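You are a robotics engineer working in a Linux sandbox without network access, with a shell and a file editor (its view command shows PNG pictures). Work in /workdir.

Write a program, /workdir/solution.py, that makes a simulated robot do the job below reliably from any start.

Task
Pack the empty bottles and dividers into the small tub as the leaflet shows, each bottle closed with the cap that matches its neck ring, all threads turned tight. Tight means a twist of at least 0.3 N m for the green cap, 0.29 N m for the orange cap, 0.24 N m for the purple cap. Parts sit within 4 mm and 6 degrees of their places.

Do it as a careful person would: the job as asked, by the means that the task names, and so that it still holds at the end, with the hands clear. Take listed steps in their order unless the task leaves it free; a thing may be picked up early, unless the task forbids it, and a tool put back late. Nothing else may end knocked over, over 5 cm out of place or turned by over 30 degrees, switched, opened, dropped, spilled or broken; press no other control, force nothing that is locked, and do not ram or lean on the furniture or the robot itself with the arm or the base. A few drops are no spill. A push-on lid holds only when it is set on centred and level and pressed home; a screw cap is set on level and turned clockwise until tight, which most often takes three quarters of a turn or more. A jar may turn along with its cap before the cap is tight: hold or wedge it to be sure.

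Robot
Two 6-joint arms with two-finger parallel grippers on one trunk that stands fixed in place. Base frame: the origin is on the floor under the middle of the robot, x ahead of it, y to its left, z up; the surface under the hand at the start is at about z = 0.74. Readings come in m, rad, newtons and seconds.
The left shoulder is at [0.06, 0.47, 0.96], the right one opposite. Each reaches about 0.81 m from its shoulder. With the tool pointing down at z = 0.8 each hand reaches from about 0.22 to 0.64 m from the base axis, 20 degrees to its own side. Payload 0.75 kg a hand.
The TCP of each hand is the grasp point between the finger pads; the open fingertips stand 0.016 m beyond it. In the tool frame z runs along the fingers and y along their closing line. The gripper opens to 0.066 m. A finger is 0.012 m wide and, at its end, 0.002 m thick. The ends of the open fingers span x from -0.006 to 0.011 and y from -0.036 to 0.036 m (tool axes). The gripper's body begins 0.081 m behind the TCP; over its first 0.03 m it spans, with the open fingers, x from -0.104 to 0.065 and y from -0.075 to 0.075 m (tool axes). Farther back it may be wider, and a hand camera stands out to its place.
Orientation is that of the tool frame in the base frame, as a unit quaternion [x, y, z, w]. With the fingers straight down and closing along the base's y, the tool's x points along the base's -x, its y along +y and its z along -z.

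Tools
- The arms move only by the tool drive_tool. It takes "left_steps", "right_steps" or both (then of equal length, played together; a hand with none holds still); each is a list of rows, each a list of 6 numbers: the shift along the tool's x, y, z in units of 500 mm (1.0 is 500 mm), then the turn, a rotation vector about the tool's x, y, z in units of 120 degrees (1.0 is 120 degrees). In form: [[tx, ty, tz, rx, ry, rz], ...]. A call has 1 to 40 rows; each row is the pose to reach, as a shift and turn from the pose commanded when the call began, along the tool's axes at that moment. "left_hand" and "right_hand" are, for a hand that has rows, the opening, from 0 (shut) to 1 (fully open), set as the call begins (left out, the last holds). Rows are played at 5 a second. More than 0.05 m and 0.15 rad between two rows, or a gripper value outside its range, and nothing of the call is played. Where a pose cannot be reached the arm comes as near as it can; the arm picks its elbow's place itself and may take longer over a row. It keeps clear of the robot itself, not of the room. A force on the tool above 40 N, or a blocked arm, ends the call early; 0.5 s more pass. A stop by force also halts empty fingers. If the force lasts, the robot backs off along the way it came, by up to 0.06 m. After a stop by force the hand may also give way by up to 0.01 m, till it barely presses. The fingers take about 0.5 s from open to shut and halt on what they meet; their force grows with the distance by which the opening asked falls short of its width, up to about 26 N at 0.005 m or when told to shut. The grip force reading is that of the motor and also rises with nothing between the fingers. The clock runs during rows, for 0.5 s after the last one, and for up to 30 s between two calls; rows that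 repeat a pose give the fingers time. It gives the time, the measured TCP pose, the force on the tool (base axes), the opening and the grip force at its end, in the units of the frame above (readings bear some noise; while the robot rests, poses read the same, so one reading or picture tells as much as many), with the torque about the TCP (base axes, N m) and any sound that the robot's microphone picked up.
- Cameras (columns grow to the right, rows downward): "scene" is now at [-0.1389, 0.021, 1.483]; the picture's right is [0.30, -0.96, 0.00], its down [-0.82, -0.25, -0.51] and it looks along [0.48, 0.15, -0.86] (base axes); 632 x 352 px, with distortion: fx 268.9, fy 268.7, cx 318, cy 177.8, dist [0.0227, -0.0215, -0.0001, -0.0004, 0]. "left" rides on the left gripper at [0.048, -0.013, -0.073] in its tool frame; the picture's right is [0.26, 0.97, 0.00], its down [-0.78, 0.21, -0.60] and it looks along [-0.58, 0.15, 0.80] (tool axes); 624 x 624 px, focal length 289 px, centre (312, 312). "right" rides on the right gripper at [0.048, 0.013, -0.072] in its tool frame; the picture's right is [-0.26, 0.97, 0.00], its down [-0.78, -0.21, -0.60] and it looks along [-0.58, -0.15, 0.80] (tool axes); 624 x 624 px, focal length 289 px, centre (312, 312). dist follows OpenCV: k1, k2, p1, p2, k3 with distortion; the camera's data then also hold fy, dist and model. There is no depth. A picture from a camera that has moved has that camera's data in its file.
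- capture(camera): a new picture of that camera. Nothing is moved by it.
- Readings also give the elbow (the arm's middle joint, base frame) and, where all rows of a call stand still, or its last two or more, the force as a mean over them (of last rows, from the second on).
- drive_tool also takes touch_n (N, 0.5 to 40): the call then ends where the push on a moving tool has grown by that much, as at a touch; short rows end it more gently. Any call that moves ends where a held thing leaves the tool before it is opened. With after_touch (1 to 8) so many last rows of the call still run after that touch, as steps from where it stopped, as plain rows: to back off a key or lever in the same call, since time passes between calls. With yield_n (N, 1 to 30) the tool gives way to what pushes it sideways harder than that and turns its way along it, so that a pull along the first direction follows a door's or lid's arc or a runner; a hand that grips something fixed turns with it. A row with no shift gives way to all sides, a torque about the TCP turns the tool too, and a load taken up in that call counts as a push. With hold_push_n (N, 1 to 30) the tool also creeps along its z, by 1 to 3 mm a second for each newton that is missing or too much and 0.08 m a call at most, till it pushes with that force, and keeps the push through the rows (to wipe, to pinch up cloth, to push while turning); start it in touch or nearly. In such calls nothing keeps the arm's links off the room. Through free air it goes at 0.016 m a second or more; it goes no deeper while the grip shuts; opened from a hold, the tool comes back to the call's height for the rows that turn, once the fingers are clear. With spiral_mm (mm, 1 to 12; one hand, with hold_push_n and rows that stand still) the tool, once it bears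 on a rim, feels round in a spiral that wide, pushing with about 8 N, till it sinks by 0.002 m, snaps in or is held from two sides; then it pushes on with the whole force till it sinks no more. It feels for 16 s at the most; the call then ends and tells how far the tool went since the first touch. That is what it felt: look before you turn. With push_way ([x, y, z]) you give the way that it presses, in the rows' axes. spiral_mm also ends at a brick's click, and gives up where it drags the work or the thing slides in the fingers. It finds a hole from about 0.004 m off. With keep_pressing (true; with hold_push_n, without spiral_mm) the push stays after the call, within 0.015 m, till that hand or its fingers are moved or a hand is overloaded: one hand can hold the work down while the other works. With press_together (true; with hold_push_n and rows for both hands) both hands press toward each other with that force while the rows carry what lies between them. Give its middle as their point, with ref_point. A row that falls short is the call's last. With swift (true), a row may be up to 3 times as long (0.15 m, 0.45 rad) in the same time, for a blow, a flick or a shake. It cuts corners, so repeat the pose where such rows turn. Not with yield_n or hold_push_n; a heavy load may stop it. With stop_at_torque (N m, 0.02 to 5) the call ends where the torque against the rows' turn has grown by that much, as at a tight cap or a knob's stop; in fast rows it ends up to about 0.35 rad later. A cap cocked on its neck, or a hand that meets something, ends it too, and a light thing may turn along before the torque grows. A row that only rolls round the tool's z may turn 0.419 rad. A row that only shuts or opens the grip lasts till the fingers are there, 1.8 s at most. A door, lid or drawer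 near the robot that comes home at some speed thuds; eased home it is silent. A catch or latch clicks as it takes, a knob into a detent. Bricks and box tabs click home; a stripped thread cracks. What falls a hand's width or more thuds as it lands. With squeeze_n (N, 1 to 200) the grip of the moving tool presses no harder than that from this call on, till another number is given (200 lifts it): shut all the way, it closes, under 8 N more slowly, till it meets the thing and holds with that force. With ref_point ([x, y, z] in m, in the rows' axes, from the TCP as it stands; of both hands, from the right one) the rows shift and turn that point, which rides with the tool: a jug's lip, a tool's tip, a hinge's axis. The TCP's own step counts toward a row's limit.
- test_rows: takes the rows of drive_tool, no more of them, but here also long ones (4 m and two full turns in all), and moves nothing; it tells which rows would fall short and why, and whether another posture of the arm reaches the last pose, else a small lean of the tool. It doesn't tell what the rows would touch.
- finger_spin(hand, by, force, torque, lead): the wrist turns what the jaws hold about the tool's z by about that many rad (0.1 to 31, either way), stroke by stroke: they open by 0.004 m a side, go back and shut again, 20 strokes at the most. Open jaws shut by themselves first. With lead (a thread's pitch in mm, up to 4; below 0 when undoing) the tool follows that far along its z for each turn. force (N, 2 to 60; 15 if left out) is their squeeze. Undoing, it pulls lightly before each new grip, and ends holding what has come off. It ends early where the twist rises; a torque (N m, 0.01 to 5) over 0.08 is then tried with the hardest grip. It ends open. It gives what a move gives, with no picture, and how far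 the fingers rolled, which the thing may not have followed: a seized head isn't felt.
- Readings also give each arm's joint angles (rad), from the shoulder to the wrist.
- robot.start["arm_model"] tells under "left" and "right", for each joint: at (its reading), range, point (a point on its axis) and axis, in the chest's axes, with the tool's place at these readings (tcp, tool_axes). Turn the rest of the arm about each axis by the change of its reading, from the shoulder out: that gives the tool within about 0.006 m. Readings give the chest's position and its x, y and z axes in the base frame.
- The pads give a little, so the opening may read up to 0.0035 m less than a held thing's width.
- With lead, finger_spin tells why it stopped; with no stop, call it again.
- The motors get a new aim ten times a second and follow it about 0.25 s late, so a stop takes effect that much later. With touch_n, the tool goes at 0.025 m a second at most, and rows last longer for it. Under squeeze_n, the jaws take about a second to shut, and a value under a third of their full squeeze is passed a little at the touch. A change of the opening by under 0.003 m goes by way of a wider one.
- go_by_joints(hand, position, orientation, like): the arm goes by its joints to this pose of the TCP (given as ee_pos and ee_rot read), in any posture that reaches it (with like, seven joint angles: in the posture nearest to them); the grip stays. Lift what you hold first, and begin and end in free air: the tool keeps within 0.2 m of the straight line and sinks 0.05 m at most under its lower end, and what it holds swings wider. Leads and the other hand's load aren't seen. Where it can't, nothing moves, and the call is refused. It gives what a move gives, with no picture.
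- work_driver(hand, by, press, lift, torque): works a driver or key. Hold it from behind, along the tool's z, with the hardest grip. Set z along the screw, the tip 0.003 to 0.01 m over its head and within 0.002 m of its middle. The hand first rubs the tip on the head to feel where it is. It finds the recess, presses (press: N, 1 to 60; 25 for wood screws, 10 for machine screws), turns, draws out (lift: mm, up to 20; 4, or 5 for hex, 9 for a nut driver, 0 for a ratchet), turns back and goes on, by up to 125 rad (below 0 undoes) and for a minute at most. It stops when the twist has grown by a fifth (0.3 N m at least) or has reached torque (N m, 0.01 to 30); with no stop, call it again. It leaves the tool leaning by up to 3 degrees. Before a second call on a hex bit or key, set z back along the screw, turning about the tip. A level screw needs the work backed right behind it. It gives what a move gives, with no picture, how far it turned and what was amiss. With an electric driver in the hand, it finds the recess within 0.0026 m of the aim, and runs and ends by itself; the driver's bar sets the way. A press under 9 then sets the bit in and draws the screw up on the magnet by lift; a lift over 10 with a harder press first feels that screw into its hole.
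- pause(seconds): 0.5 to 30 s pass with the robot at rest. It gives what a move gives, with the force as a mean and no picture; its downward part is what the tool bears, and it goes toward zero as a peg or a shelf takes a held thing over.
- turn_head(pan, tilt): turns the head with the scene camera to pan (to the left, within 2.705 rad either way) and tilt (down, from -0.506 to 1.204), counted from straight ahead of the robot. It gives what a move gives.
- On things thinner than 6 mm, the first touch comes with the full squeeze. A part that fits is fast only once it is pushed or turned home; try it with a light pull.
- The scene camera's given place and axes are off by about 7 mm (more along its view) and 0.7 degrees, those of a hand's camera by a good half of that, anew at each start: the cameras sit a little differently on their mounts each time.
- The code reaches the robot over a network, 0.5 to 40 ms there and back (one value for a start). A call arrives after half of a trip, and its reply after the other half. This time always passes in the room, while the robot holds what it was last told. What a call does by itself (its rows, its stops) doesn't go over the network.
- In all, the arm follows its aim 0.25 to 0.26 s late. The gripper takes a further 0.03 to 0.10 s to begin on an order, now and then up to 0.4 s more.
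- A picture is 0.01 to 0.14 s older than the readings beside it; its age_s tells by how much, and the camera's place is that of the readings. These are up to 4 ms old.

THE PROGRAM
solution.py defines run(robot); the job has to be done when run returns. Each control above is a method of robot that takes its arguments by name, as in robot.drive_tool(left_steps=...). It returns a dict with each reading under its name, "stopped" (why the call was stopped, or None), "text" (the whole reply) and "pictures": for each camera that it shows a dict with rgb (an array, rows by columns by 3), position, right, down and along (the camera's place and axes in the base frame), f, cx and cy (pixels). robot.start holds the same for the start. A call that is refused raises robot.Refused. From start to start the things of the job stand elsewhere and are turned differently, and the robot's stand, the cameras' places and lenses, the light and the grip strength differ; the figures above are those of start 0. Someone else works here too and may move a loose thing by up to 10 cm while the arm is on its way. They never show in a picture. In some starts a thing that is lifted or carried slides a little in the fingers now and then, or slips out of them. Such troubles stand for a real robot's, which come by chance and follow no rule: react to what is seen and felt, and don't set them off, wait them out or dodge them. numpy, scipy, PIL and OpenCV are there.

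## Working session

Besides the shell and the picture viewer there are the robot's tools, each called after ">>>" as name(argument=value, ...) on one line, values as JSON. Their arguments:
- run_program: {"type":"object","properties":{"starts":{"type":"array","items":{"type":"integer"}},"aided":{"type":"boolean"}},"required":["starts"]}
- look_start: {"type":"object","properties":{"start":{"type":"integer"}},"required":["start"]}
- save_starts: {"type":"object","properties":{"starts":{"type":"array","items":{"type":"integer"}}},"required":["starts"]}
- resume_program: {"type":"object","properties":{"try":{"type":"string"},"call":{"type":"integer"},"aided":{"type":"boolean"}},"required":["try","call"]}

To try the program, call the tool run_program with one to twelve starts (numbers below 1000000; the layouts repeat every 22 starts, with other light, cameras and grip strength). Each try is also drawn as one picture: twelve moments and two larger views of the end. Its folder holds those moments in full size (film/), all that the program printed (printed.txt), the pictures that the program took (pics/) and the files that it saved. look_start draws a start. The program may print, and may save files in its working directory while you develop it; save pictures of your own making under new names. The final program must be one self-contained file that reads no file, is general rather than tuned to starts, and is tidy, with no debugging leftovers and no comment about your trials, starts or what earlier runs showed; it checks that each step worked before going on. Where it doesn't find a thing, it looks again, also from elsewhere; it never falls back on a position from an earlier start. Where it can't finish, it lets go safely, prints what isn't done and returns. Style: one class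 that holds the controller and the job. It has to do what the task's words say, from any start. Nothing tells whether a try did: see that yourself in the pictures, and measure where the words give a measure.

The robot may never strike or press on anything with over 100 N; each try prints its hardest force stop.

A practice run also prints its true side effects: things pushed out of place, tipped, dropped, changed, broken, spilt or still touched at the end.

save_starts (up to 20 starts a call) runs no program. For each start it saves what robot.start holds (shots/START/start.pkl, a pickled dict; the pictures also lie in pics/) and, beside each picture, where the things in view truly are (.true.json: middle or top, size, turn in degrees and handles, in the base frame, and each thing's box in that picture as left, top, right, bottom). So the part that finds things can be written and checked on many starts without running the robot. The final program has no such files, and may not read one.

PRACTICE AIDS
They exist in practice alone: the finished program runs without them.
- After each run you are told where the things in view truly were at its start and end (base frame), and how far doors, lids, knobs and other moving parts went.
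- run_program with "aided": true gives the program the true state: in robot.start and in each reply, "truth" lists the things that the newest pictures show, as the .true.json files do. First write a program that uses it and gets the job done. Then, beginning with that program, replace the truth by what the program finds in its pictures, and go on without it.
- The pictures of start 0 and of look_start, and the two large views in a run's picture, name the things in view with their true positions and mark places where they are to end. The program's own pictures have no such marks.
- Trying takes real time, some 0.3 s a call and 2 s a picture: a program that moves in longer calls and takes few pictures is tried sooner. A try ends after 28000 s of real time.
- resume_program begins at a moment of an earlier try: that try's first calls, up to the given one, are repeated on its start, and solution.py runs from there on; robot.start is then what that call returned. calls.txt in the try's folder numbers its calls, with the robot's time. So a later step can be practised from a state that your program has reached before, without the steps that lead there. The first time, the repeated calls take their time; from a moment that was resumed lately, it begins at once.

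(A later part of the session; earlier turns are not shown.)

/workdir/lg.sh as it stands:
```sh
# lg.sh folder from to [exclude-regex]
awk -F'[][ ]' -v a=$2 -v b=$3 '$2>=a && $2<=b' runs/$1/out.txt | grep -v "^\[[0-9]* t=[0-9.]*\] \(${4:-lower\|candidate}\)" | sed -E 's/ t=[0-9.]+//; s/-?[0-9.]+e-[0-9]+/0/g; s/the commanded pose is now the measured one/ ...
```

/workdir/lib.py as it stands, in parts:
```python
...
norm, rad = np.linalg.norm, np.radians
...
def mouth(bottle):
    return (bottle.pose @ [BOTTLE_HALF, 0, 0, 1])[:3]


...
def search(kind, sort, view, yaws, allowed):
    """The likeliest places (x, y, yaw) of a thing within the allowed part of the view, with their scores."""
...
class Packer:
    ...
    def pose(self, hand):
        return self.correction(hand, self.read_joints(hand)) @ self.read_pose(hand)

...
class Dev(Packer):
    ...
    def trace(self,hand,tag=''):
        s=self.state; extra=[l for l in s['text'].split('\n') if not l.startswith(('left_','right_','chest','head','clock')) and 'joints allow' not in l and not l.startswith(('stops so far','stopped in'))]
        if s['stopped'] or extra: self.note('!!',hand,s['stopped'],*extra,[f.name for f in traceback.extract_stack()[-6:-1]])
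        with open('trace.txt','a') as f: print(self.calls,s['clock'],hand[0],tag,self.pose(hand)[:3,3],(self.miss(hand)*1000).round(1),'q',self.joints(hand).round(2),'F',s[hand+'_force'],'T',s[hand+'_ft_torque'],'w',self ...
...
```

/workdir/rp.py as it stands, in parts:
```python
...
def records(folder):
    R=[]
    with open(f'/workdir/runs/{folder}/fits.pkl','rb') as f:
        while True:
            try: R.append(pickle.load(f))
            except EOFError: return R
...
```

```bash
cd /workdir && python3 tg.py '027*'; bash lg.sh 027_start13 540 800 'candidate\|tighten' 230
```

```text
== 027_start13
gre  [497 H52 h2.0 h0.9 D0.4(z194 t0 d1.4) R S298T(24,b60) R S438F(245,b58) 2/245 40/244 46/241
ora  [558 H51 h3.4 h0.6 D-6.2(z200 t0 d1.5) [597 H52 h3.5 h0.4 D1.6(z194 t1 d1.4) S293T(39,b61) R S444F(249,b61) 21/248 32/246 32/244 40/241 61/242b59
...  [652 H52 h2.0 h0.7 D-6.3(z200 t1 d1.1) [690 H52 h1.2 h0.3 D-6.3(z200 t1 d2.9) [725 H52 h2.9 h0.5 D-2.6(z198 t5 d2.9) R S297T(110,b73) R0.0325
== 027_start15
gre  [518 H51 h2.5 h0.3 D0.3(z192 t0 d0.0) S290T(129,b100) R S435F(344,b99) 13/343b100 38/342b99 49/342b98
ora  [573 H52 h3.5 h1.1 h0.4 D0.0(z192 t0 d2.2) S294T(72,b61) R S445F(281,b61) 20/280 29/278 27/276 48/275
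pur  [631 H52 h4.5 h1.2 h0.4 D-0.1(z194 t0 d2.3) S297T(119,b76) R S451F(327,b75) 37/326
== 027_start16
gre  [618 H51 h3.3 h1.1 h0.4 D0.4(z192 t1 d1.4) S291T(230,b-57) R S437F(83,b-56) 13/82 36/81 39/79 45/76
ora  [677 H51 h2.7 h0.1 D-6.6(z200 t1 d2.3) [713 H51 h1.8 h0.4 D-4.9(z200 t1 d3.2) [756 H50 h1.6 h0.8 D-6.8(z200 t1 d3.1) [798 H51 h3.9 h0.4 D0.1(z194 t0 d1.0) S304T(151,b-25) R S436F(18,b-25) 5/18 47/17
pur  [851 H52 h9.2 h1.1 h1.1 h0.6 D-0.0(z194 t0 d1.0) S300T(190,b-38) R S440F(50,b-39) 7/49 47/48
gre  [947 H50 h4.5 h1.0 D0.4(z192 t0 d1.0) S300T(264,b-108) R S432F(129,b-108) -1/129 41/128 43/126
ora  [1013 H50 h5.5 h0.7 D1.4(z192 t1 d1.0) S304T(189,b-54) R S438F(55,b-54) 24/55 30/52 33/50 29/48 30/45 38/43 61/42
pur  [1088 H51 h4.4 h0.7 D-0.1(z192 t1 d1.0) S291T(245,b-107) R S447F(90,b-108) 14/90 28/88 48/86
== 027_start17
gre  [527 H52 h2.9 h0.2 D-0.6(z192 t0 d1.0) S290T(167,b-69) R S438F(20,b-70) 21/20 34/20b-72 35/19b-73 36/18b-74 37/16b-75 42/14
ora  [583 H51 h0.3 h0.1 D-0.3(z192 t0 d1.0) S304T(142,b-18) R S433F(13,b-18) 9/12 32/11 39/9 48/7
pur  [638 H51 h2.9 h1.3 h0.3 D-0.4(z192 t0 d2.0) S299T(17,b3) R S437F(237,b5) 22/237 41/235
gre  [729 H52 h5.5 h0.6 D-0.1(z192 t0 d2.2) S300T(251,b-94) R S435F(116,b-94) 8/115 46/114
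ora  [796 H51 h3.0 h0.4 D0.3(z192 t0 d0.0) S304T(188,b-60) R S448F(45,b-59) 29/44 40/43 40/42 44/42
pur  [867 H52 h2.7 h2.2 h0.5 D-1.2(z192 t1 d1.4) S292T(187,b-63) R S445F(34,b-63) 28/33 32/31 40/29
== 027_start4
gre  [482 H52 h4.5 h0.1 D0.5(z192 t0 d0.8) S302T(138,b97) R S437F(4,b96) 7/3b97 52/2
ora  [533 H50 h0.6 h1.0 h0.7 D-1.1(z194 t0 d2.2) S290T(128,b42) R S446F(332,b42) 20/332 35/330 44/328
pur  [590 H50 h1.1 h0.5 D1.4(z194 t0 d1.4) R S297T(66,b76) R S452F(272,b76) 34/272 48/272
gre  [679 H51 h2.5 h0.4 D0.9(z192 t0 d1.4) S294T(333,b131) R S438F(190,b131) 13/189 38/188 43/185
ora  [746 H50 h1.5 h0.1 D0.7(z192 t0 d0.0) S292T(355,b72) R S436F(213,b71) 9/212 39/211 51/209
pur  [808 H52 h0.8 h0.4 D1.3(z192 t0 d1.1) R S297T(336,b118) R S438F(195,b118) 12/194 45/193
== 027_start5
gre  [535 H52 h2.1 h0.3 D-1.7(z192 t1 d0.9) R S297T(276,b-35) R S437F(137,b-35) 29/136 39/135b-36 37/133 45/131b-37
ora  [595 H51 h4.1 h0.6 D-6.1(z200 t0 d1.0) [635 H51 h1.4 h0.6 D0.8(z192 t0 d1.0) S292T(164,b-66) R S435F(24,b-69) 10/24 34/22 42/20
pur  [693 H52 h3.4 h0.9 D-0.5(z192 t0 d0.0) S294T(356,b-59) R S436F(214,b-59) 15/213 40/211
gre  [777 H52 h1.6 h1.5 h0.4 D-1.4(z192 t1 d1.4) S295T(287,b-59) R S434F(148,b-59) 9/147 44/146 46/143
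ora  [851 H51 h5.4 h1.4 h0.5 D-1.8(z192 t1 d1.5) S293T(251,b-50) R S445F(98,b-50) 12/98 27/96 28/93 68/93b-51
pur  [927 H52 h5.0 h0.6 D-0.9(z192 t0 d1.5) R S298T(288,b-58) R S440F(146,b-58) 24/146 25/143 27/141 33/138 30/136 36/134
[540] spot cap orange k120 0.8889 [-0.05522 0.9304 0 0 0 0] | err [-1.241 2.602 0] tilt 0
[545] take left cap orange width 0.0297 miss [-0.5 0.3 0.1 2.9 3.2 3.8]
[551] spot bottle orange k121 0.7124 [0.0 -5.4 6.4 -0.0 -0.0 -0.0] | err [2.2 -4.8 -0.0] tilt 0 in tub [-2.9 40.4 98.0] true [-1.1 34.5 98.0]
[558] hold bottle orange k121 0.0507 [-0.6111 -1.221 -2.694 -1.841 2.634 -2.869] 3.909 0.008914 0.8611 | err [2.2 -5.8 -0.0] tilt 0 in tub [-2.9 40.4 98.0] true [-0.7 33.6 98.0]
[559] spot bottle orange k122 0.8118 [0.0 7.5 -5.1 -0.0 -0.0 -0.0] | err [0.2739 3.036 0] tilt 0 in tub [2.4 33.1 98.0] true [-0.7 33.6 98.0]
[559] held cap orange k122 0 0 [0.8333 0.8118] [-0.8854 -0.0975 0.4863 0 0 0] | err [0.3 4.5 -1.8] tilt 0 in tub [0.2 30.5 229.7] true [-3.5 32.4 231.5]
[559] cap hover cap orange k122 [-3.0 -1.6 -37.7 5.4 4.1 4.7] [-0.2944 -0.0975 0.3896] | err [0.3 4.5 -1.8] tilt 0 in tub [0.2 30.5 229.7] true [-3.5 32.4 231.5]
[564] spot bottle orange k123 0.625 [0 0.3341 0.2234 0 0 0] | err [-0.08776 3.078 -1] tilt 0 in tub [2.8 33.2 98.0] true [-0.7 33.6 99.0]
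[564] held cap orange k123 0 0 [0.7778 0.7013] [0.3251 0.2075 -0.1615 0 0 0] | err [0.2 3.6 -1.5] tilt 0 in tub [2.3 33.5 207.0] true [-1.1 34.5 208.5]
[564] held cap orange k123 0 0.006 [0.7778 0.7013] [-0.1872 0.3608 1.242 0 0 0] | err [0.1 4.1 -2.9] tilt 0 in tub [2.6 33.1 205.6] true [-1.1 34.5 208.5]
[564] cap hover cap orange k123 [-0.5 0.4 -15.0 -1.9 -0.0 -4.4] [0.03065 0.11 0.2281] | err [0.2 3.6 -1.5] tilt 0 in tub [2.3 33.5 207.0] true [-1.1 34.5 208.5]
[565] lower 0.004 [-0.5 1.2 -2.4 5.1 4.3 3.8]
[566] lower 0.001 [-1.2 1.4 -5.2 6.6 5.6 0.9]
[566] cap down cap orange k123 [-1.2 1.4 -6.2 6.6 5.6 0.9] yaws 32.0 61.0 wrist -139 | err [0.0 3.5 -1.3] tilt 0 in tub [1.1 34.2 198.2] true [-2.5 35.0 199.5]
[575] held cap orange k124 0 0 [0.8333] [-0.6072 0.01888 0.07325 0 0 0] | err [-2.9 4.2 -1.6] tilt 0
[576] lower 0.012 [-2.1 -0.2 -0.9 -2.1 1.1 -4.4]
[577] lower 0.0005 [-2.0 0.4 -0.9 3.2 1.1 -1.8]
[580] spot cap orange k125 0.8889 [-1.011 -2.131 0 0 0 0] | err [-2.9 4.0 0.0] tilt 0
[582] spot cap orange k126 0.8889 [-0.1113 -0.139 0 0 0 0] | err [-2.7 3.9 0.0] tilt 0
[586] take left cap orange width 0.0297 miss [-0.2 1.2 1.2 -1.0 -1.7 3.9]
[593] spot bottle orange k127 0.7418 [0.0 -6.1 5.0 -0.0 -0.0 -0.0] | err [0.8 -3.9 -0.0] tilt 0 in tub [-1.2 40.2 98.0] true [-1.1 34.5 98.0]
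[597] hold bottle orange k127 0.0521 [-0.9 1.0 -0.6 -1.7 1.7 7.3] 4.05 0.009607 0.8591 | err [-0.2 -3.9 -0.0] tilt 0 in tub [-1.2 40.2 98.0] true [-2.1 34.1 98.0]
[598] spot bottle orange k128 0.8211 [0.0 4.5 -5.5 -0.0 -0.0 -0.0] | err [0.2868 3.193 0] tilt 0 in tub [1.2 33.5 98.0] true [-2.1 34.1 98.0]
[598] held cap orange k128 0 0 [0.8125 0.8273] [0.8116 -0.1079 0.03796 0 0 0] | err [-0.1 3.6 -1.1] tilt 0 in tub [4.3 32.2 231.4] true [0.6 33.1 232.5]
[598] cap hover cap orange k128 [2.4 -2.5 -39.4 4.9 4.0 -3.8] [-0.3703 -0.1079 -1.159] | err [-0.1 3.6 -1.1] tilt 0 in tub [4.3 32.2 231.4] true [0.6 33.1 232.5]
[602] spot bottle orange k129 0.6857 [0 0.8308 -0.4349 0 0 0] | err [-0.0276 3.053 -1] tilt 0 in tub [1.8 32.8 98.0] true [-1.6 33.2 99.0]
[602] held cap orange k129 0 0 [0.7647 0.7013] [-0.1622 0.02491 -0.4699 0 0 0] | err [0.4 3.3 -0.6] tilt 0 in tub [1.1 33.3 206.9] true [-2.1 34.1 207.5]
[602] held cap orange k129 0 0.006 [0.8235 0.7013] [-1.081 0.3937 1.548 0 0 0] | err [0.0 4.3 -2.7] tilt 0 in tub [1.8 32.6 204.8] true [-2.1 34.1 207.5]
[602] cap hover cap orange k129 [-0.3 -0.3 -12.8 0.5 2.8 1.2] [-1.452 0.2858 0.3895] | err [0.0 4.3 -2.7] tilt 0 in tub [1.8 32.6 204.8] true [-2.1 34.1 207.5]
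[603] lower 0.004 [0.003756 -0.6559 0.4488 -2.336 2.85 0.9003]
[604] lower 0.001 [-0.0 -0.3 -0.1 -3.8 -1.4 -2.0]
[605] cap down cap orange k129 [-1.1 0.2 1.6 -1.0 4.3 -2.1] yaws 33.0 61.0 wrist -139 | err [-0.2 4.7 -3.1] tilt 1 in tub [0.9 32.8 190.4] true [-3.4 34.6 193.5]
[608] stroke cap orange k129 293.3 True [0.3337 0.158 0.9391] yaws 100.0 61.0 wrist 154 | err [-1.7 3.4 -2.8] tilt 0 in tub [2.2 33.7 186.7] true [-3.0 33.7 189.5]
[614] regrip 0.0302 [0.3324 0.1581 0.9429]
[616] !! left stopped in row 7 (left hand): the torque grew by the amount asked;  [close_bottles close_bottle screw roll play]
[616] stroke cap orange k129 444 False [0.333 0.1597 0.9424] yaws -50.0 61.0 wrist 8 | err [0.05447 2.732 -0.05186] tilt 0 in tub [2.0 32.1 190.4] true [-1.2 32.3 190.5]
[628] closed cap orange k129 0.56 | err [0.6981 2.519 -2.5] tilt 0 in tub [0.0 32.6 188.0] true [-2.6 32.8 190.5]
[630] checkpoint cap0orange call 630 cpu 50.99 wall 15:43:22
[638] spot cap purple k130 0.8889 [-0.3538 0.5097 0 0 0 0] | err [-2.169 1.679 0] tilt 0
[643] take left cap purple width 0.0297 miss [0.4 -1.0 1.3 -3.2 -2.1 -2.9]
[649] spot bottle purple k131 0.768 [0.0 -3.9 4.6 0.0 -0.0 0.0] | err [2.5 -4.6 -0.0] tilt 0 in tub [62.2 37.8 98.0] true [64.1 32.9 98.0]
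[652] hold bottle purple k131 0.0518 [1.2 -0.6 -1.7 -3.7 1.3 -0.4] 8.759 0.007118 0.8606 | err [4.5 -5.6 -0.0] tilt 0 in tub [62.2 37.8 98.0] true [66.4 32.8 98.0]
[653] spot bottle purple k132 0.8229 [0.0 7.8 -4.3 0.0 -0.0 0.0] | err [0.3439 2.261 0] tilt 0 in tub [69.2 32.2 98.0] true [66.4 32.8 98.0]
[653] held cap purple k132 0 0 [0.8333 0.8063] [-0.2218 0.1497 0.6491 0 0 0] | err [-0.582 3.086 -1.965] tilt 0 in tub [67.2 31.6 230.5] true [63.2 32.5 232.5]
[653] cap hover cap purple k132 [-2.0 0.1 -38.5 0.2 6.7 -1.5] [-0.871 0.1497 -0.6505] | err [-0.582 3.086 -1.965] tilt 0 in tub [67.2 31.6 230.5] true [63.2 32.5 232.5]
[659] spot bottle purple k133 0.6382 [0 0.3258 -0.05494 0 0 0] | err [-0.9171 2.457 -1] tilt 0 in tub [69.5 32.2 98.0] true [65.5 32.4 99.0]
[659] held cap purple k133 0 0 [0.8333 0.7167] [0.0395 -0.06447 -0.05812 0 0 0] | err [-0.5515 2.942 -1.543] tilt 0 in tub [68.9 32.5 207.0] true [65.1 33.3 208.5]
[659] cap hover cap purple k133 [-0.3 0.6 -15.0 2.8 1.2 -2.3] [-0.8315 0.08524 -0.7086] | err [-0.5515 2.942 -1.543] tilt 0 in tub [68.9 32.5 207.0] true [65.1 33.3 208.5]
[660] lower 0.004 [-1.7 0.4 -2.6 5.6 9.8 -2.6]
[661] lower 0.001 [-2.2 0.8 -5.3 8.5 9.8 -2.6]
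[661] cap down cap purple k133 [-2.2 0.8 -6.3 8.5 9.8 -2.6] yaws 119.0 73.0 wrist -143 | err [0.5 3.6 -1.2] tilt 1 in tub [67.0 32.0 198.3] true [64.1 32.9 199.5]
[668] held cap purple k134 0 0 [0.8235] [-0.4418 -0.06196 0.7201 0 0 0] | err [-3.1 3.6 -1.9] tilt 0
[669] lower 0.012 [-1.6 0.6 -0.9 -0.6 8.2 0.4]
[670] lower 0.0005 [-0.9176 -0.09301 0.1292 1.938 2.588 1.682]
[673] spot cap purple k135 0.8889 [-0.8404 1.059 0 0 0 0] | err [-2.059 2.16 0] tilt 0
[675] spot cap purple k136 0.8889 [0.5317 0.3032 0 0 0 0] | err [-2.362 2.691 0] tilt 0
[678] take left cap purple width 0.03 miss [-0.5725 0.3554 -1.171 -2.383 1.109 3.062]
[683] spot bottle purple k137 0.768 [0.0 -9.0 5.1 0.0 -0.0 0.0] | err [2.9 -5.7 -0.0] tilt 0 in tub [61.5 38.7 98.0] true [65.5 32.4 98.0]
[690] hold bottle purple k137 0.0518 [1.197 1.294 0.09158 2.139 -1.511 1.733] 9.841 0.007754 0.8593 | err [2.9 -5.7 -1.0] tilt 0 in tub [61.5 38.7 98.0] true [65.5 32.4 99.0]
[691] spot bottle purple k138 0.8 [0.0 7.6 -5.4 0.0 -0.0 0.0] | err [-0.5207 2.952 -1] tilt 0 in tub [68.0 32.1 98.0] true [65.5 32.4 99.0]
[691] held cap purple k138 0 0 [0.8333 0.8] [-0.4728 -0.1266 0.6092 0 0 0] | err [0.5 3.5 -1.9] tilt 0 in tub [69.1 32.0 227.6] true [67.3 33.2 229.5]
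[691] cap hover cap purple k138 [1.0 -0.6 -35.6 4.0 2.5 1.3] [-0.8236 -0.1266 1.78] | err [0.5 3.5 -1.9] tilt 0 in tub [69.1 32.0 227.6] true [67.3 33.2 229.5]
[695] spot bottle purple k139 0.6806 [0 0.6707 -0.503 0 0 0] | err [-0.7908 2.735 -2] tilt 0 in tub [68.6 31.5 98.0] true [65.9 31.5 100.0]
[695] held cap purple k139 0 0 [0.7778 0.6687] [-0.1103 0.2358 0.07641 0 0 0] | err [0.0 3.4 -2.0] tilt 0 in tub [68.6 31.8 205.5] true [66.4 32.8 207.5]
[695] held cap purple k139 0 0.006 [0.7778 0.6537] [-0.5507 0.2221 1.54 0 0 0] | err [0.0 3.8 -3.5] tilt 0 in tub [68.8 31.4 204.0] true [66.4 32.8 207.5]
[695] cap hover cap purple k139 [0.2 0.2 -13.5 -0.4 1.3 -2.2] [-0.9339 0.1092 1.857] | err [0.0 3.4 -2.0] tilt 0 in tub [68.6 31.8 205.5] true [66.4 32.8 207.5]
[696] lower 0.004 [-0.9 1.4 -3.7 3.8 5.6 0.4]
[697] lower 0.001 [-1.8 2.0 -5.3 10.9 9.8 0.3]
[697] cap down cap purple k139 [-1.8 2.0 -6.3 10.9 9.8 0.3] yaws 116.0 73.0 wrist -143 | err [0.2 3.5 -2.2] tilt 1 in tub [65.8 32.8 198.3] true [63.7 33.9 200.5]
[704] held cap purple k140 0 0 [0.8333] [-0.2611 0.2207 0.06856 0 0 0] | err [-2.7 3.6 -1.5] tilt 0
[705] lower 0.012 [-0.6 1.0 -3.2 0.6 1.2 0.5]
[706] lower 0.0005 [-1.6 -0.2 -0.5 4.4 5.4 3.1]
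[709] spot cap purple k141 0.8889 [-1.503 -2.81 0 0 0 0] | err [-2.19 2.497 0] tilt 0
[711] spot cap purple k142 0.8889 [0.007718 0.4332 0 0 0 0] | err [-2.623 2.505 0] tilt 0
[715] take left cap purple width 0.0297 miss [0.1467 -0.03718 -0.08731 -2.264 -1.733 0.2668]
[721] spot bottle purple k143 0.768 [0.0 -8.0 4.7 0.0 -0.0 0.0] | err [2.3 -5.7 -0.0] tilt 0 in tub [61.5 37.6 98.0] true [65.0 31.1 98.0]
[725] hold bottle purple k143 0.0518 [0.5092 0.4125 -1.547 -2.198 -1.41 -0.4606] 9.546 0.008819 0.8609 | err [3.3 -5.7 -1.0] tilt 0 in tub [61.5 37.6 98.0] true [65.9 31.5 99.0]
[726] spot bottle purple k144 0.8118 [0.0 7.2 -5.6 0.0 -0.0 0.0] | err [0.3461 2.939 -1] tilt 0 in tub [67.6 30.8 98.0] true [65.9 31.5 99.0]
[726] held cap purple k144 0 0 [0.8333 0.8167] [-2.429 -0.06965 0.6839 0 0 0] | err [-0.2 3.4 -1.8] tilt 0 in tub [70.5 30.5 228.7] true [68.1 31.4 230.5]
[726] cap hover cap purple k144 [2.5 -1.5 -36.7 5.3 3.9 -1.5] [-2.392 -0.06965 0.7709] | err [-0.2 3.4 -1.8] tilt 0 in tub [70.5 30.5 228.7] true [68.1 31.4 230.5]
[728] spot bottle purple k145 0.7313 [0 0.1706 0.3489 0 0 0] | err [-0.06097 2.772 -1] tilt 0 in tub [67.9 31.1 98.0] true [65.9 31.5 99.0]
[728] held cap purple k145 0 0 [0.7778 0.7167] [0.3808 -0.005564 0.2021 0 0 0] | err [0.1 3.6 -2.1] tilt 0 in tub [67.6 31.2 205.4] true [65.5 32.4 207.5]
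[728] held cap purple k145 0 0.006 [0.8421 0.7167] [-0.1668 0.3 1.717 0 0 0] | err [-0.2 4.2 -3.6] tilt 0 in tub [68.1 30.8 203.9] true [65.5 32.4 207.5]
[728] cap hover cap purple k145 [0.1 -0.5 -11.9 -2.0 2.7 -2.2] [-2.559 0.2304 2.488] | err [-0.2 4.2 -3.6] tilt 0 in tub [68.1 30.8 203.9] true [65.5 32.4 207.5]
[729] lower 0.004 [0.219 0.1552 -0.8907 0.8856 2.724 0.3664]
[730] lower 0.001 [-1.1 0.4 -3.0 8.0 7.0 0.3]
[731] cap down cap purple k145 [-1.7 1.7 -2.6 15.0 14.0 -2.6] yaws 116.0 73.0 wrist -144 | err [-0.2 3.7 -4.0] tilt 5 in tub [65.3 32.3 194.5] true [62.8 33.4 198.5]
[735] regrip 0.0297 [0.2744 0.1853 0.9425]
[738] stroke cap purple k145 297.3 True [0.2758 0.1845 0.9421] yaws -177.0 73.0 wrist 154 | err [-2.1 3.5 -5.4] tilt 24 in tub [64.3 32.1 190.1] true [61.0 32.6 195.5]
[744] regrip 0.0325 [0.2764 0.1846 0.9431]
[744] Traceback (most recent call last):
[753] cpu 54.09
```

```bash
cd /workdir; cat rp.py; grep -n -A12 Traceback runs/027_start13/out.txt | cut -c1-200 | tail -30
```

```text
# offline replay of recorded fits
import pickle,sys,copy
from pv import *
def records(folder):
    R=[]
    with open(f'/workdir/runs/{folder}/fits.pkl','rb') as f:
        while True:
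            try: R.append(pickle.load(f))
            except EOFError: return R
def setup(folder,r,start=0):
    b=Quiet(Replay(start)); b.record=False; b.things=r['things']; b.arm=r['arm']; b.true=r['truth']; b.tub=b.all('tub')[0]
    for t,p in zip(b.things,r['before']): t.after=t.pose; t.pose=p
    P=[]
    for m in r['pictures']:
        p=SimpleNamespace(**m); p.rgb=cv2.imread(f'/workdir/runs/{folder}/k{p.id:03d}.jpg')[...,::-1].copy(); p.free=(cv2.imread(f'/workdir/runs/{folder}/k{p.id:03d}.png',0)>0).astype(np.uint8); P.append(p)
    return b,[b.things[i] for i in r['index']],P
def snap_cargo(b):
    for t in b.cargo(b.tub):
        s=invert(b.tub.pose)@t.pose
        if getattr(t,'seat',None) is not None: continue
        if t.kind=='divider': t.seat=flat(round(s[0,3]/RIB)*RIB,0,(t.sort=='short')*np.pi/2,0.052)
        else: t.seat=cell(t.sort,np.sign(s[1,3]))@(UPRIGHT if t.kind=='bottle' else shift(z=0.09))
        t.pose=b.tub.pose@t.seat
345:[744 t=1266.8] Traceback (most recent call last):
346-  File "solution.py", line 2003, in run
347-    self.do_job()
348-    ~~~~~~~~~~~^^
349-  File "solution.py", line 1975, in do_job
350-    self.close_bottles()
351-    ~~~~~~~~~~~~~~~~~~^^
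352-  File "solution.py", line 1905, in close_bottles
353-    self.close_bottle(colour)
354-    ~~~~~~~~~~~~~~~~~^^^^^^^^
355-  File "solution.py", line 1892, in close_bottle
356-    if self.hold_bottle(bottle) and self.set_cap(plan, bottle) and self.screw(bottle):
357-                                                                   ~~~~~~~~~~^^^^^^^^
```

```bash
cd /workdir && cat > ca.py <<'E'
from rp import *
import re,glob
# per cap attempt: in the tool frame, estimated and true offset cap-neck at the last hover look; drift by the readings
for f in sorted(glob.glob('runs/'+sys.argv[1])):
    name=f[5:]; R=records(name); L=open(f+'/out.txt').read().split('\n'); TR={int(l.split()[0]):l for l in open(f+'/trace.txt')}
    for i,l in enumerate(L):
        if ' cap down ' not in l: continue
        call=int(l[1:].split()[0]); k=int(re.search(r' k(\d+)',l)[1]); B=[list(map(float,b.split())) for b in re.findall(r'\[([-0-9. e]*)\]',l)]
        rs=[r for r in R if [p['id'] for p in r['pictures']]==[k] and r['things'][r['index'][0]].kind=='cap']
        r=max(rs,key=lambda r:r['shown'][0]); cap,bot=[r['things'][j] for j in r['index']]; h=r['pictures'][0]['hand']; T=r['tool'][h]
        tc=min([t for t in r['truth'] if t['name'].endswith('cap')],key=lambda t:norm(t['centre']-cap.pose[:3,3])); tb=min([t for t in r['truth'] if t['name'].endswith('bottle')],key=lambda t:norm(t['centre']-bot.pose[:3,3]))
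        est=T[:3,:3].T@(cap.pose[:3,3]-mouth(bot))*1000; tru=T[:3,:3].T@(np.array(tc['centre'])-tb['centre']-0.094*Z)*1000
        lo=[list(map(float,re.search(r'\] lower \S+ \[(.*)\]',m)[1].split())) for m in L[i-2:i] if '] lower' in m]
        print(name[4:],call,cap.sort[:3],'OK ' if B[0][2]>-2 else 'RIM','est',est.round(1),'true',tru.round(1),'bz %.0f'%(tb['centre'][2]*1000-838),'t',tb['tilt'],'low',*[(T[:3,:3].T@-np.array(m[:3])).round(1) for m in lo])
E
python3 ca.py '027*'
```

```text
start13 507 gre OK  est [  0.7   0.6 -13.8] true [  0.5   2.2 -14. ] bz 1 t 0 low [ 0.5 -0.1 -2.8] [ 0.3 -0.4  0.6]
start13 566 ora RIM est [  0.5  -0.4 -15. ] true [  0.9   0.  -15. ] bz 1 t 0 low [ 1.2 -0.5 -2.4] [ 1.4 -1.2 -5.2]
start13 605 ora OK  est [ -0.3  -0.4 -12.8] true [  1.  -0. -14.] bz 1 t 0 low [-0.7  0.   0.4] [-0.3  0.  -0.1]
start13 661 pur RIM est [  0.7  -0.3 -15. ] true [  1.1  -0.  -15. ] bz 1 t 0 low [ 0.4 -1.7 -2.6] [ 0.8 -2.2 -5.3]
start13 697 pur RIM est [  0.3   0.  -13.5] true [  1.   1. -13.] bz 2 t 0 low [ 1.4 -0.9 -3.7] [ 2.  -1.8 -5.3]
start13 731 pur RIM est [ -0.6   0.1 -11.9] true [  0.9  -0.  -14. ] bz 1 t 0 low [ 0.2  0.2 -0.9] [ 0.4 -1.1 -3. ]
start15 526 gre OK  est [  0.1  -0.2 -14.7] true [  0.   0. -14.] bz 1 t 0 low [-0.5 -0.3 -1.2] [-0.4  0.3 -1.8]
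start15 585 ora OK  est [  0.1   0.3 -15. ] true [ -0.1   1.  -14. ] bz 1 t 0 low [ 0.5  0.  -0.9] [ 0.4 -0.4 -0.8]
start15 647 pur OK  est [  0.5  -0.  -14.5] true [  1.   1. -13.] bz 2 t 1 low [ 0.8 -1.  -0.7] [ 0.7 -1.1 -1.1]
start16 630 gre OK  est [ -0.3  -0.2 -13.6] true [ -0.9   1.  -13. ] bz 1 t 0 low [ 0.4 -1.1  0.8] [ 0.4 -0.3  0. ]
start16 685 ora RIM est [  0.3  -0.4 -13.5] true [ -0.9  -0.3 -13. ] bz 1 t 0 low [ 1.6 -0.6 -3.4] [ 1.9 -0.9 -5.6]
start16 722 ora RIM est [ -0.3  -0.4 -12.8] true [ -0.  -0. -14.] bz 1 t 0 low [ 1.6 -0.4 -2.2] [ 2.6 -0.7 -4.2]
start16 765 ora RIM est [  0.9  -0.5 -15.6] true [  0.1  -0.1 -15. ] bz 1 t 0 low [ 2.3 -0.4 -3.7] [ 3.5 -0.6 -5.8]
start16 808 ora OK  est [  0.3  -0.3 -15.1] true [ -0.2   1.  -15. ] bz 1 t 0 low [ 0.6 -0.4 -0.7] [-0.8 -0.3 -0.7]
start16 870 pur OK  est [ -0.3  -0.5 -12.6] true [  0.3  -1.  -11. ] bz 3 t 0 low [-0.5  0.2 -0.6] [-0.7  0.2  0.1]
start16 957 gre OK  est [  0.3  -0.9 -13.6] true [  0.3  -0.9 -13. ] bz 1 t 0 low [ 0.9 -1.  -3.6] [ 0.3 -0.2 -0.7]
start16 1022 ora OK  est [ -0.5  -0.7 -13.9] true [ -1.   -0.3 -14. ] bz 1 t 0 low [ 0.4  0.1 -1. ] [ 0.1  0.  -0.8]
start16 1098 pur OK  est [  0.6  -0.6 -12.5] true [  1.   0. -12.] bz 1 t 0 low [0.2 0.1 0.4] [ 0.  -0.8 -1.1]
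start17 533 gre OK  est [ -0.1  -0.2 -13.5] true [ -1.1  -0.  -12. ] bz 0 t 0 low [-0.7  0.3 -1.1] [ 0.4 -0.4 -0.1]
start17 593 ora OK  est [ -0.1   0.1 -13.4] true [  0.   0. -12.] bz 1 t 0 low [-0.4  0.5 -0.1] [-0.   0.5 -0.2]
start17 652 pur OK  est [ -0.1  -0.2 -13.2] true [ -0.7  -1.2 -10. ] bz 2 t 0 low [ 0.5 -0.7 -0.1] [ 0.6  0.3 -1.4]
start17 739 gre OK  est [  0.6   0.2 -13.1] true [ -0.7  -1.2 -11. ] bz 2 t 0 low [ 1.1 -0.8 -0.8] [ 1.3 -0.1 -2.2]
start17 805 ora OK  est [  0.4   0.  -13.4] true [  0.2  -1.  -12. ] bz 1 t 0 low [ 0.9 -0.9 -0.3] [ 0.8 -0.1 -0.4]
start17 883 pur OK  est [  0.4  -0.  -13.7] true [ -1.1  -0.  -10. ] bz 3 t 1 low [-0.4  0.5 -0.9] [ 0.3  0.1 -2.6]
start4 491 gre OK  est [ -0.1   0.1 -14.2] true [ -0.3   1.  -12. ] bz 2 t 0 low [-0.6  0.2 -0.7] [-0.1 -0.3 -0.6]
start4 547 ora OK  est [  0.1   0.7 -15. ] true [  0.   2. -13.] bz 2 t 0 low [ 0.4  0.4 -0.1] [ 0.2 -0.5 -0.4]
start4 600 pur OK  est [  0.3   0.3 -13.7] true [  0.9   1.  -14. ] bz 2 t 0 low [ 0.1  0.1 -0.5] [-0.7 -0.1  0. ]
start4 685 gre OK  est [  0.3  -0.2 -13.3] true [  2.   0. -15.] bz 0 t 0 low [ 0.2 -0.3 -0.4] [-0.2 -0.   1.5]
start4 752 ora OK  est [  0.1   0.  -14.1] true [  1.   0. -14.] bz 0 t 0 low [ 0.2  0.4 -0.2] [ 0.6 -0.4 -0.7]
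start4 814 pur OK  est [ -0.5   0.1 -14. ] true [  0.9   0.  -15. ] bz 1 t 0 low [-0.9  0.6  0.4] [-0.6  0.3 -0.2]
start5 544 gre OK  est [  0.2  -0.3 -13.4] true [ -1.  -1. -11.] bz 1 t 0 low [ 0.8 -0.2 -1.3] [ 0.9 -0.  -1.7]
start5 601 ora RIM est [ -0.3  -0.5 -11.7] true [  1.  -0. -12.] bz 1 t 0 low [ 0.4 -0.2 -2.8] [ 0.3 -0.4 -5.1]
start5 642 ora OK  est [ -0.2  -0.6 -12.5] true [  0.  -1. -12.] bz 1 t 0 low [-0.3 -0.8 -0.4] [-0.2 -0.5  0.1]
start5 703 pur OK  est [  0.7  -0.6 -15.6] true [  0.  -0. -13.] bz 2 t 0 low [ 0.5 -0.2 -1. ] [ 0.5 -0.4 -0.8]
start5 790 gre OK  est [  0.5   0.1 -13.6] true [ -1.  -0. -10.] bz 2 t 0 low [-0.2 -0.5 -1. ] [ 0.6 -0.3 -0.7]
start5 864 ora OK  est [  0.5   0.2 -13.9] true [ -0.   0. -10.] bz 2 t 0 low [ 0.4  0.2 -0.7] [ 0.8  0.3 -2.1]
start5 936 pur OK  est [  0.5  -0.3 -14.1] true [  0.   0. -12.] bz 1 t 0 low [ 0.4 -0.6 -1.1] [ 0.7 -0.1 -1.3]
```

```bash
cd /workdir && cat sl.py; python3 sl.py '027*' | tail -30; grep -A22 Traceback runs/027_start13/out.txt | tail -11 | cut -c1-220; grep '^74[0-5] ' runs/027_start13/trace.txt | cut -c1-200
```

```text
import sys,re,glob,numpy as np
# first look at each held thing: shift in the hand (mm), true tilt
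for f in sorted(glob.glob('runs/'+sys.argv[1]+'/out.txt')):
    out=[];new=False
    for l in open(f):
        w=l.split()
        if len(w)<4: continue
        if w[2]=='take': new=True
        if w[2]=='lost': out.append('LOST')
        if w[2]=='held' and new:
            new=False; v=np.array(re.findall(r'\[([^]]*)\]',l)[2].split(),float); t=re.search(r'tilt (\d+)',l)
            out.append(f'{w[3][0]}{np.linalg.norm(v[:3]):.0f}/{t[1] if t else "-"}')
    print(f[9:-8],' '.join(out))
start13 b2/90 b6/90 c0/0 c1/0 d5/0 d1/0 d2/0 b2/89 b4/1 b4/0 b3/1 b3/0 b2/90 b5/1 b3/1 c1/0 c1/0 c1/0 c1/0 c1/0 c3/0
start15 b3/90 b6/89 c1/1 c1/1 c1/1 d2/0 d2/1 d3/1 b6/87 b2/1 b5/90 b4/0 b1/0 b3/0 b1/88 b3/0 b3/1 c3/0 c1/0 c0/0 c2/0
start16 b8/89 b4/90 b2/90 c2/0 c1/0 c1/0 d1/0 d3/0 d2/0 d2/3 b2/90 b2/1 b3/1 b2/1 b3/0 b1/90 b1/1 b2/1 c1/0 c1/0 c1/1 c1/1 c1/0 c2/0 c1/0 c1/0 c1/0 c0/0 c0/0 c1/0
start17 b3/90 b4/90 b4/89 c1/0 c1/0 d0/0 d2/0 d2/0 d0/2 d2/0 b5/90 b2/1 b4/0 b3/1 b4/2 b3/0 b3/0 c1/0 c1/1 c1/0 c1/0 c2/0 c0/0 c1/0 c1/0 c3/1
start4 b2/90 b3/90 c0/0 c1/0 c0/1 d2/0 d1/0 d2/0 d1/1 d2/0 b6/90 b6/1 b1/0 b2/1 b2/1 b4/90 b3/1 b1/1 c1/0 c1/0 c2/0 c1/0 c1/0 c1/0 c0/0 c0/0 c2/0
start5 b2/90 b5/91 c3/0 c2/0 d5/2 d3/0 d2/0 d2/0 b1/90 b2/1 b3/90 b5/0 b2/1 b4/1 b3/90 b3/1 b2/1 c3/1 c2/0 c2/0 c1/0 c2/1 c3/0 c2/0 c2/0 c1/0 c2/0
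                                                                   ~~~~~~~~~~^^^^^^^^
  File "solution.py", line 1854, in screw
    self.roll(-2.7 - self.wrist(), -0.002)
    ~~~~~~~~~^^^^^^^^^^^^^^^^^^^^^^^^^^^^^
  File "solution.py", line 1824, in roll
    done = self.play(hand, self.arm[hand].command @ turn(2, angle * part) @ shift(z=sink * part), **options)
  File "solution.py", line 746, in play
    self.state = self.robot.drive_tool(**{hand + '_steps': steps.tolist()}, **options)
                 ~~~~~~~~~~~~~~~~~~~~~^^^^^^^^^^^^^^^^^^^^^^^^^^^^^^^^^^^^^^^^^^^^^^^^
  File "solution.py", line 2080, in g
    r=f(**a); s.o.calls+=1; s.o.true=r.get('truth') or s.o.true; return r
740 1261.0 l  [0.2751 0.1851 0.9426] [ 0.8 -0.6 -1.6  1.3  0.8  0. ] q [ 0.92  0.06  1.89  0.    1.18 -2.7 ] F [-2.0, 3.0, -0.1] T [0.1, 0.15, -0.01] w 0.0398
741 1262.6 l  [0.2756 0.1849 0.943 ] [    0.3    -0.4    -2.      3.5    -2.2 -1987.3] q [ 0.92  0.06  1.89  0.    1.18 -0.71] F [-5.8, 6.7, -3.8] T [-0.2, -0.14, -0.01] w 0.0398
742 1264.1 l  [0.2758 0.1846 0.9431] [   0.1   -0.1   -2.1   -3.7    4.8 2300.6] q [0.92 0.06 1.89 0.   1.18 1.29] F [-2.2, 1.0, -1.2] T [-0.2, -0.16, 0.01] w 0.0398
743 1265.3 l  [0.2763 0.1844 0.9431] [  -0.5    0.1   -2.1    2.8    7.  1097.6] q [0.92 0.06 1.89 0.   1.18 2.48] F [1.5, -2.6, 1.7] T [0.06, 0.03, 0.01] w 0.0398
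744 1266.8 l  [0.2764 0.1846 0.9431] [ -0.3  -0.2  -0.3  -0.5   1.  -14.1] q [0.92 0.06 1.89 0.   1.18 2.5 ] F [-1.0, 0.6, -0.2] T [-0.19, -0.17, -0.06] w 0.0325
745 1268.4 r  [0.2751 0.1716 0.8623] [-0.4  0.3 -2.9 -7.8  1.8  2.6] q [1.22 0.82 1.45 2.88 0.37 0.21] F [0.8, 1.7, -1.0] T [-0.08, 0.03, 0.0] w 0.0619
```

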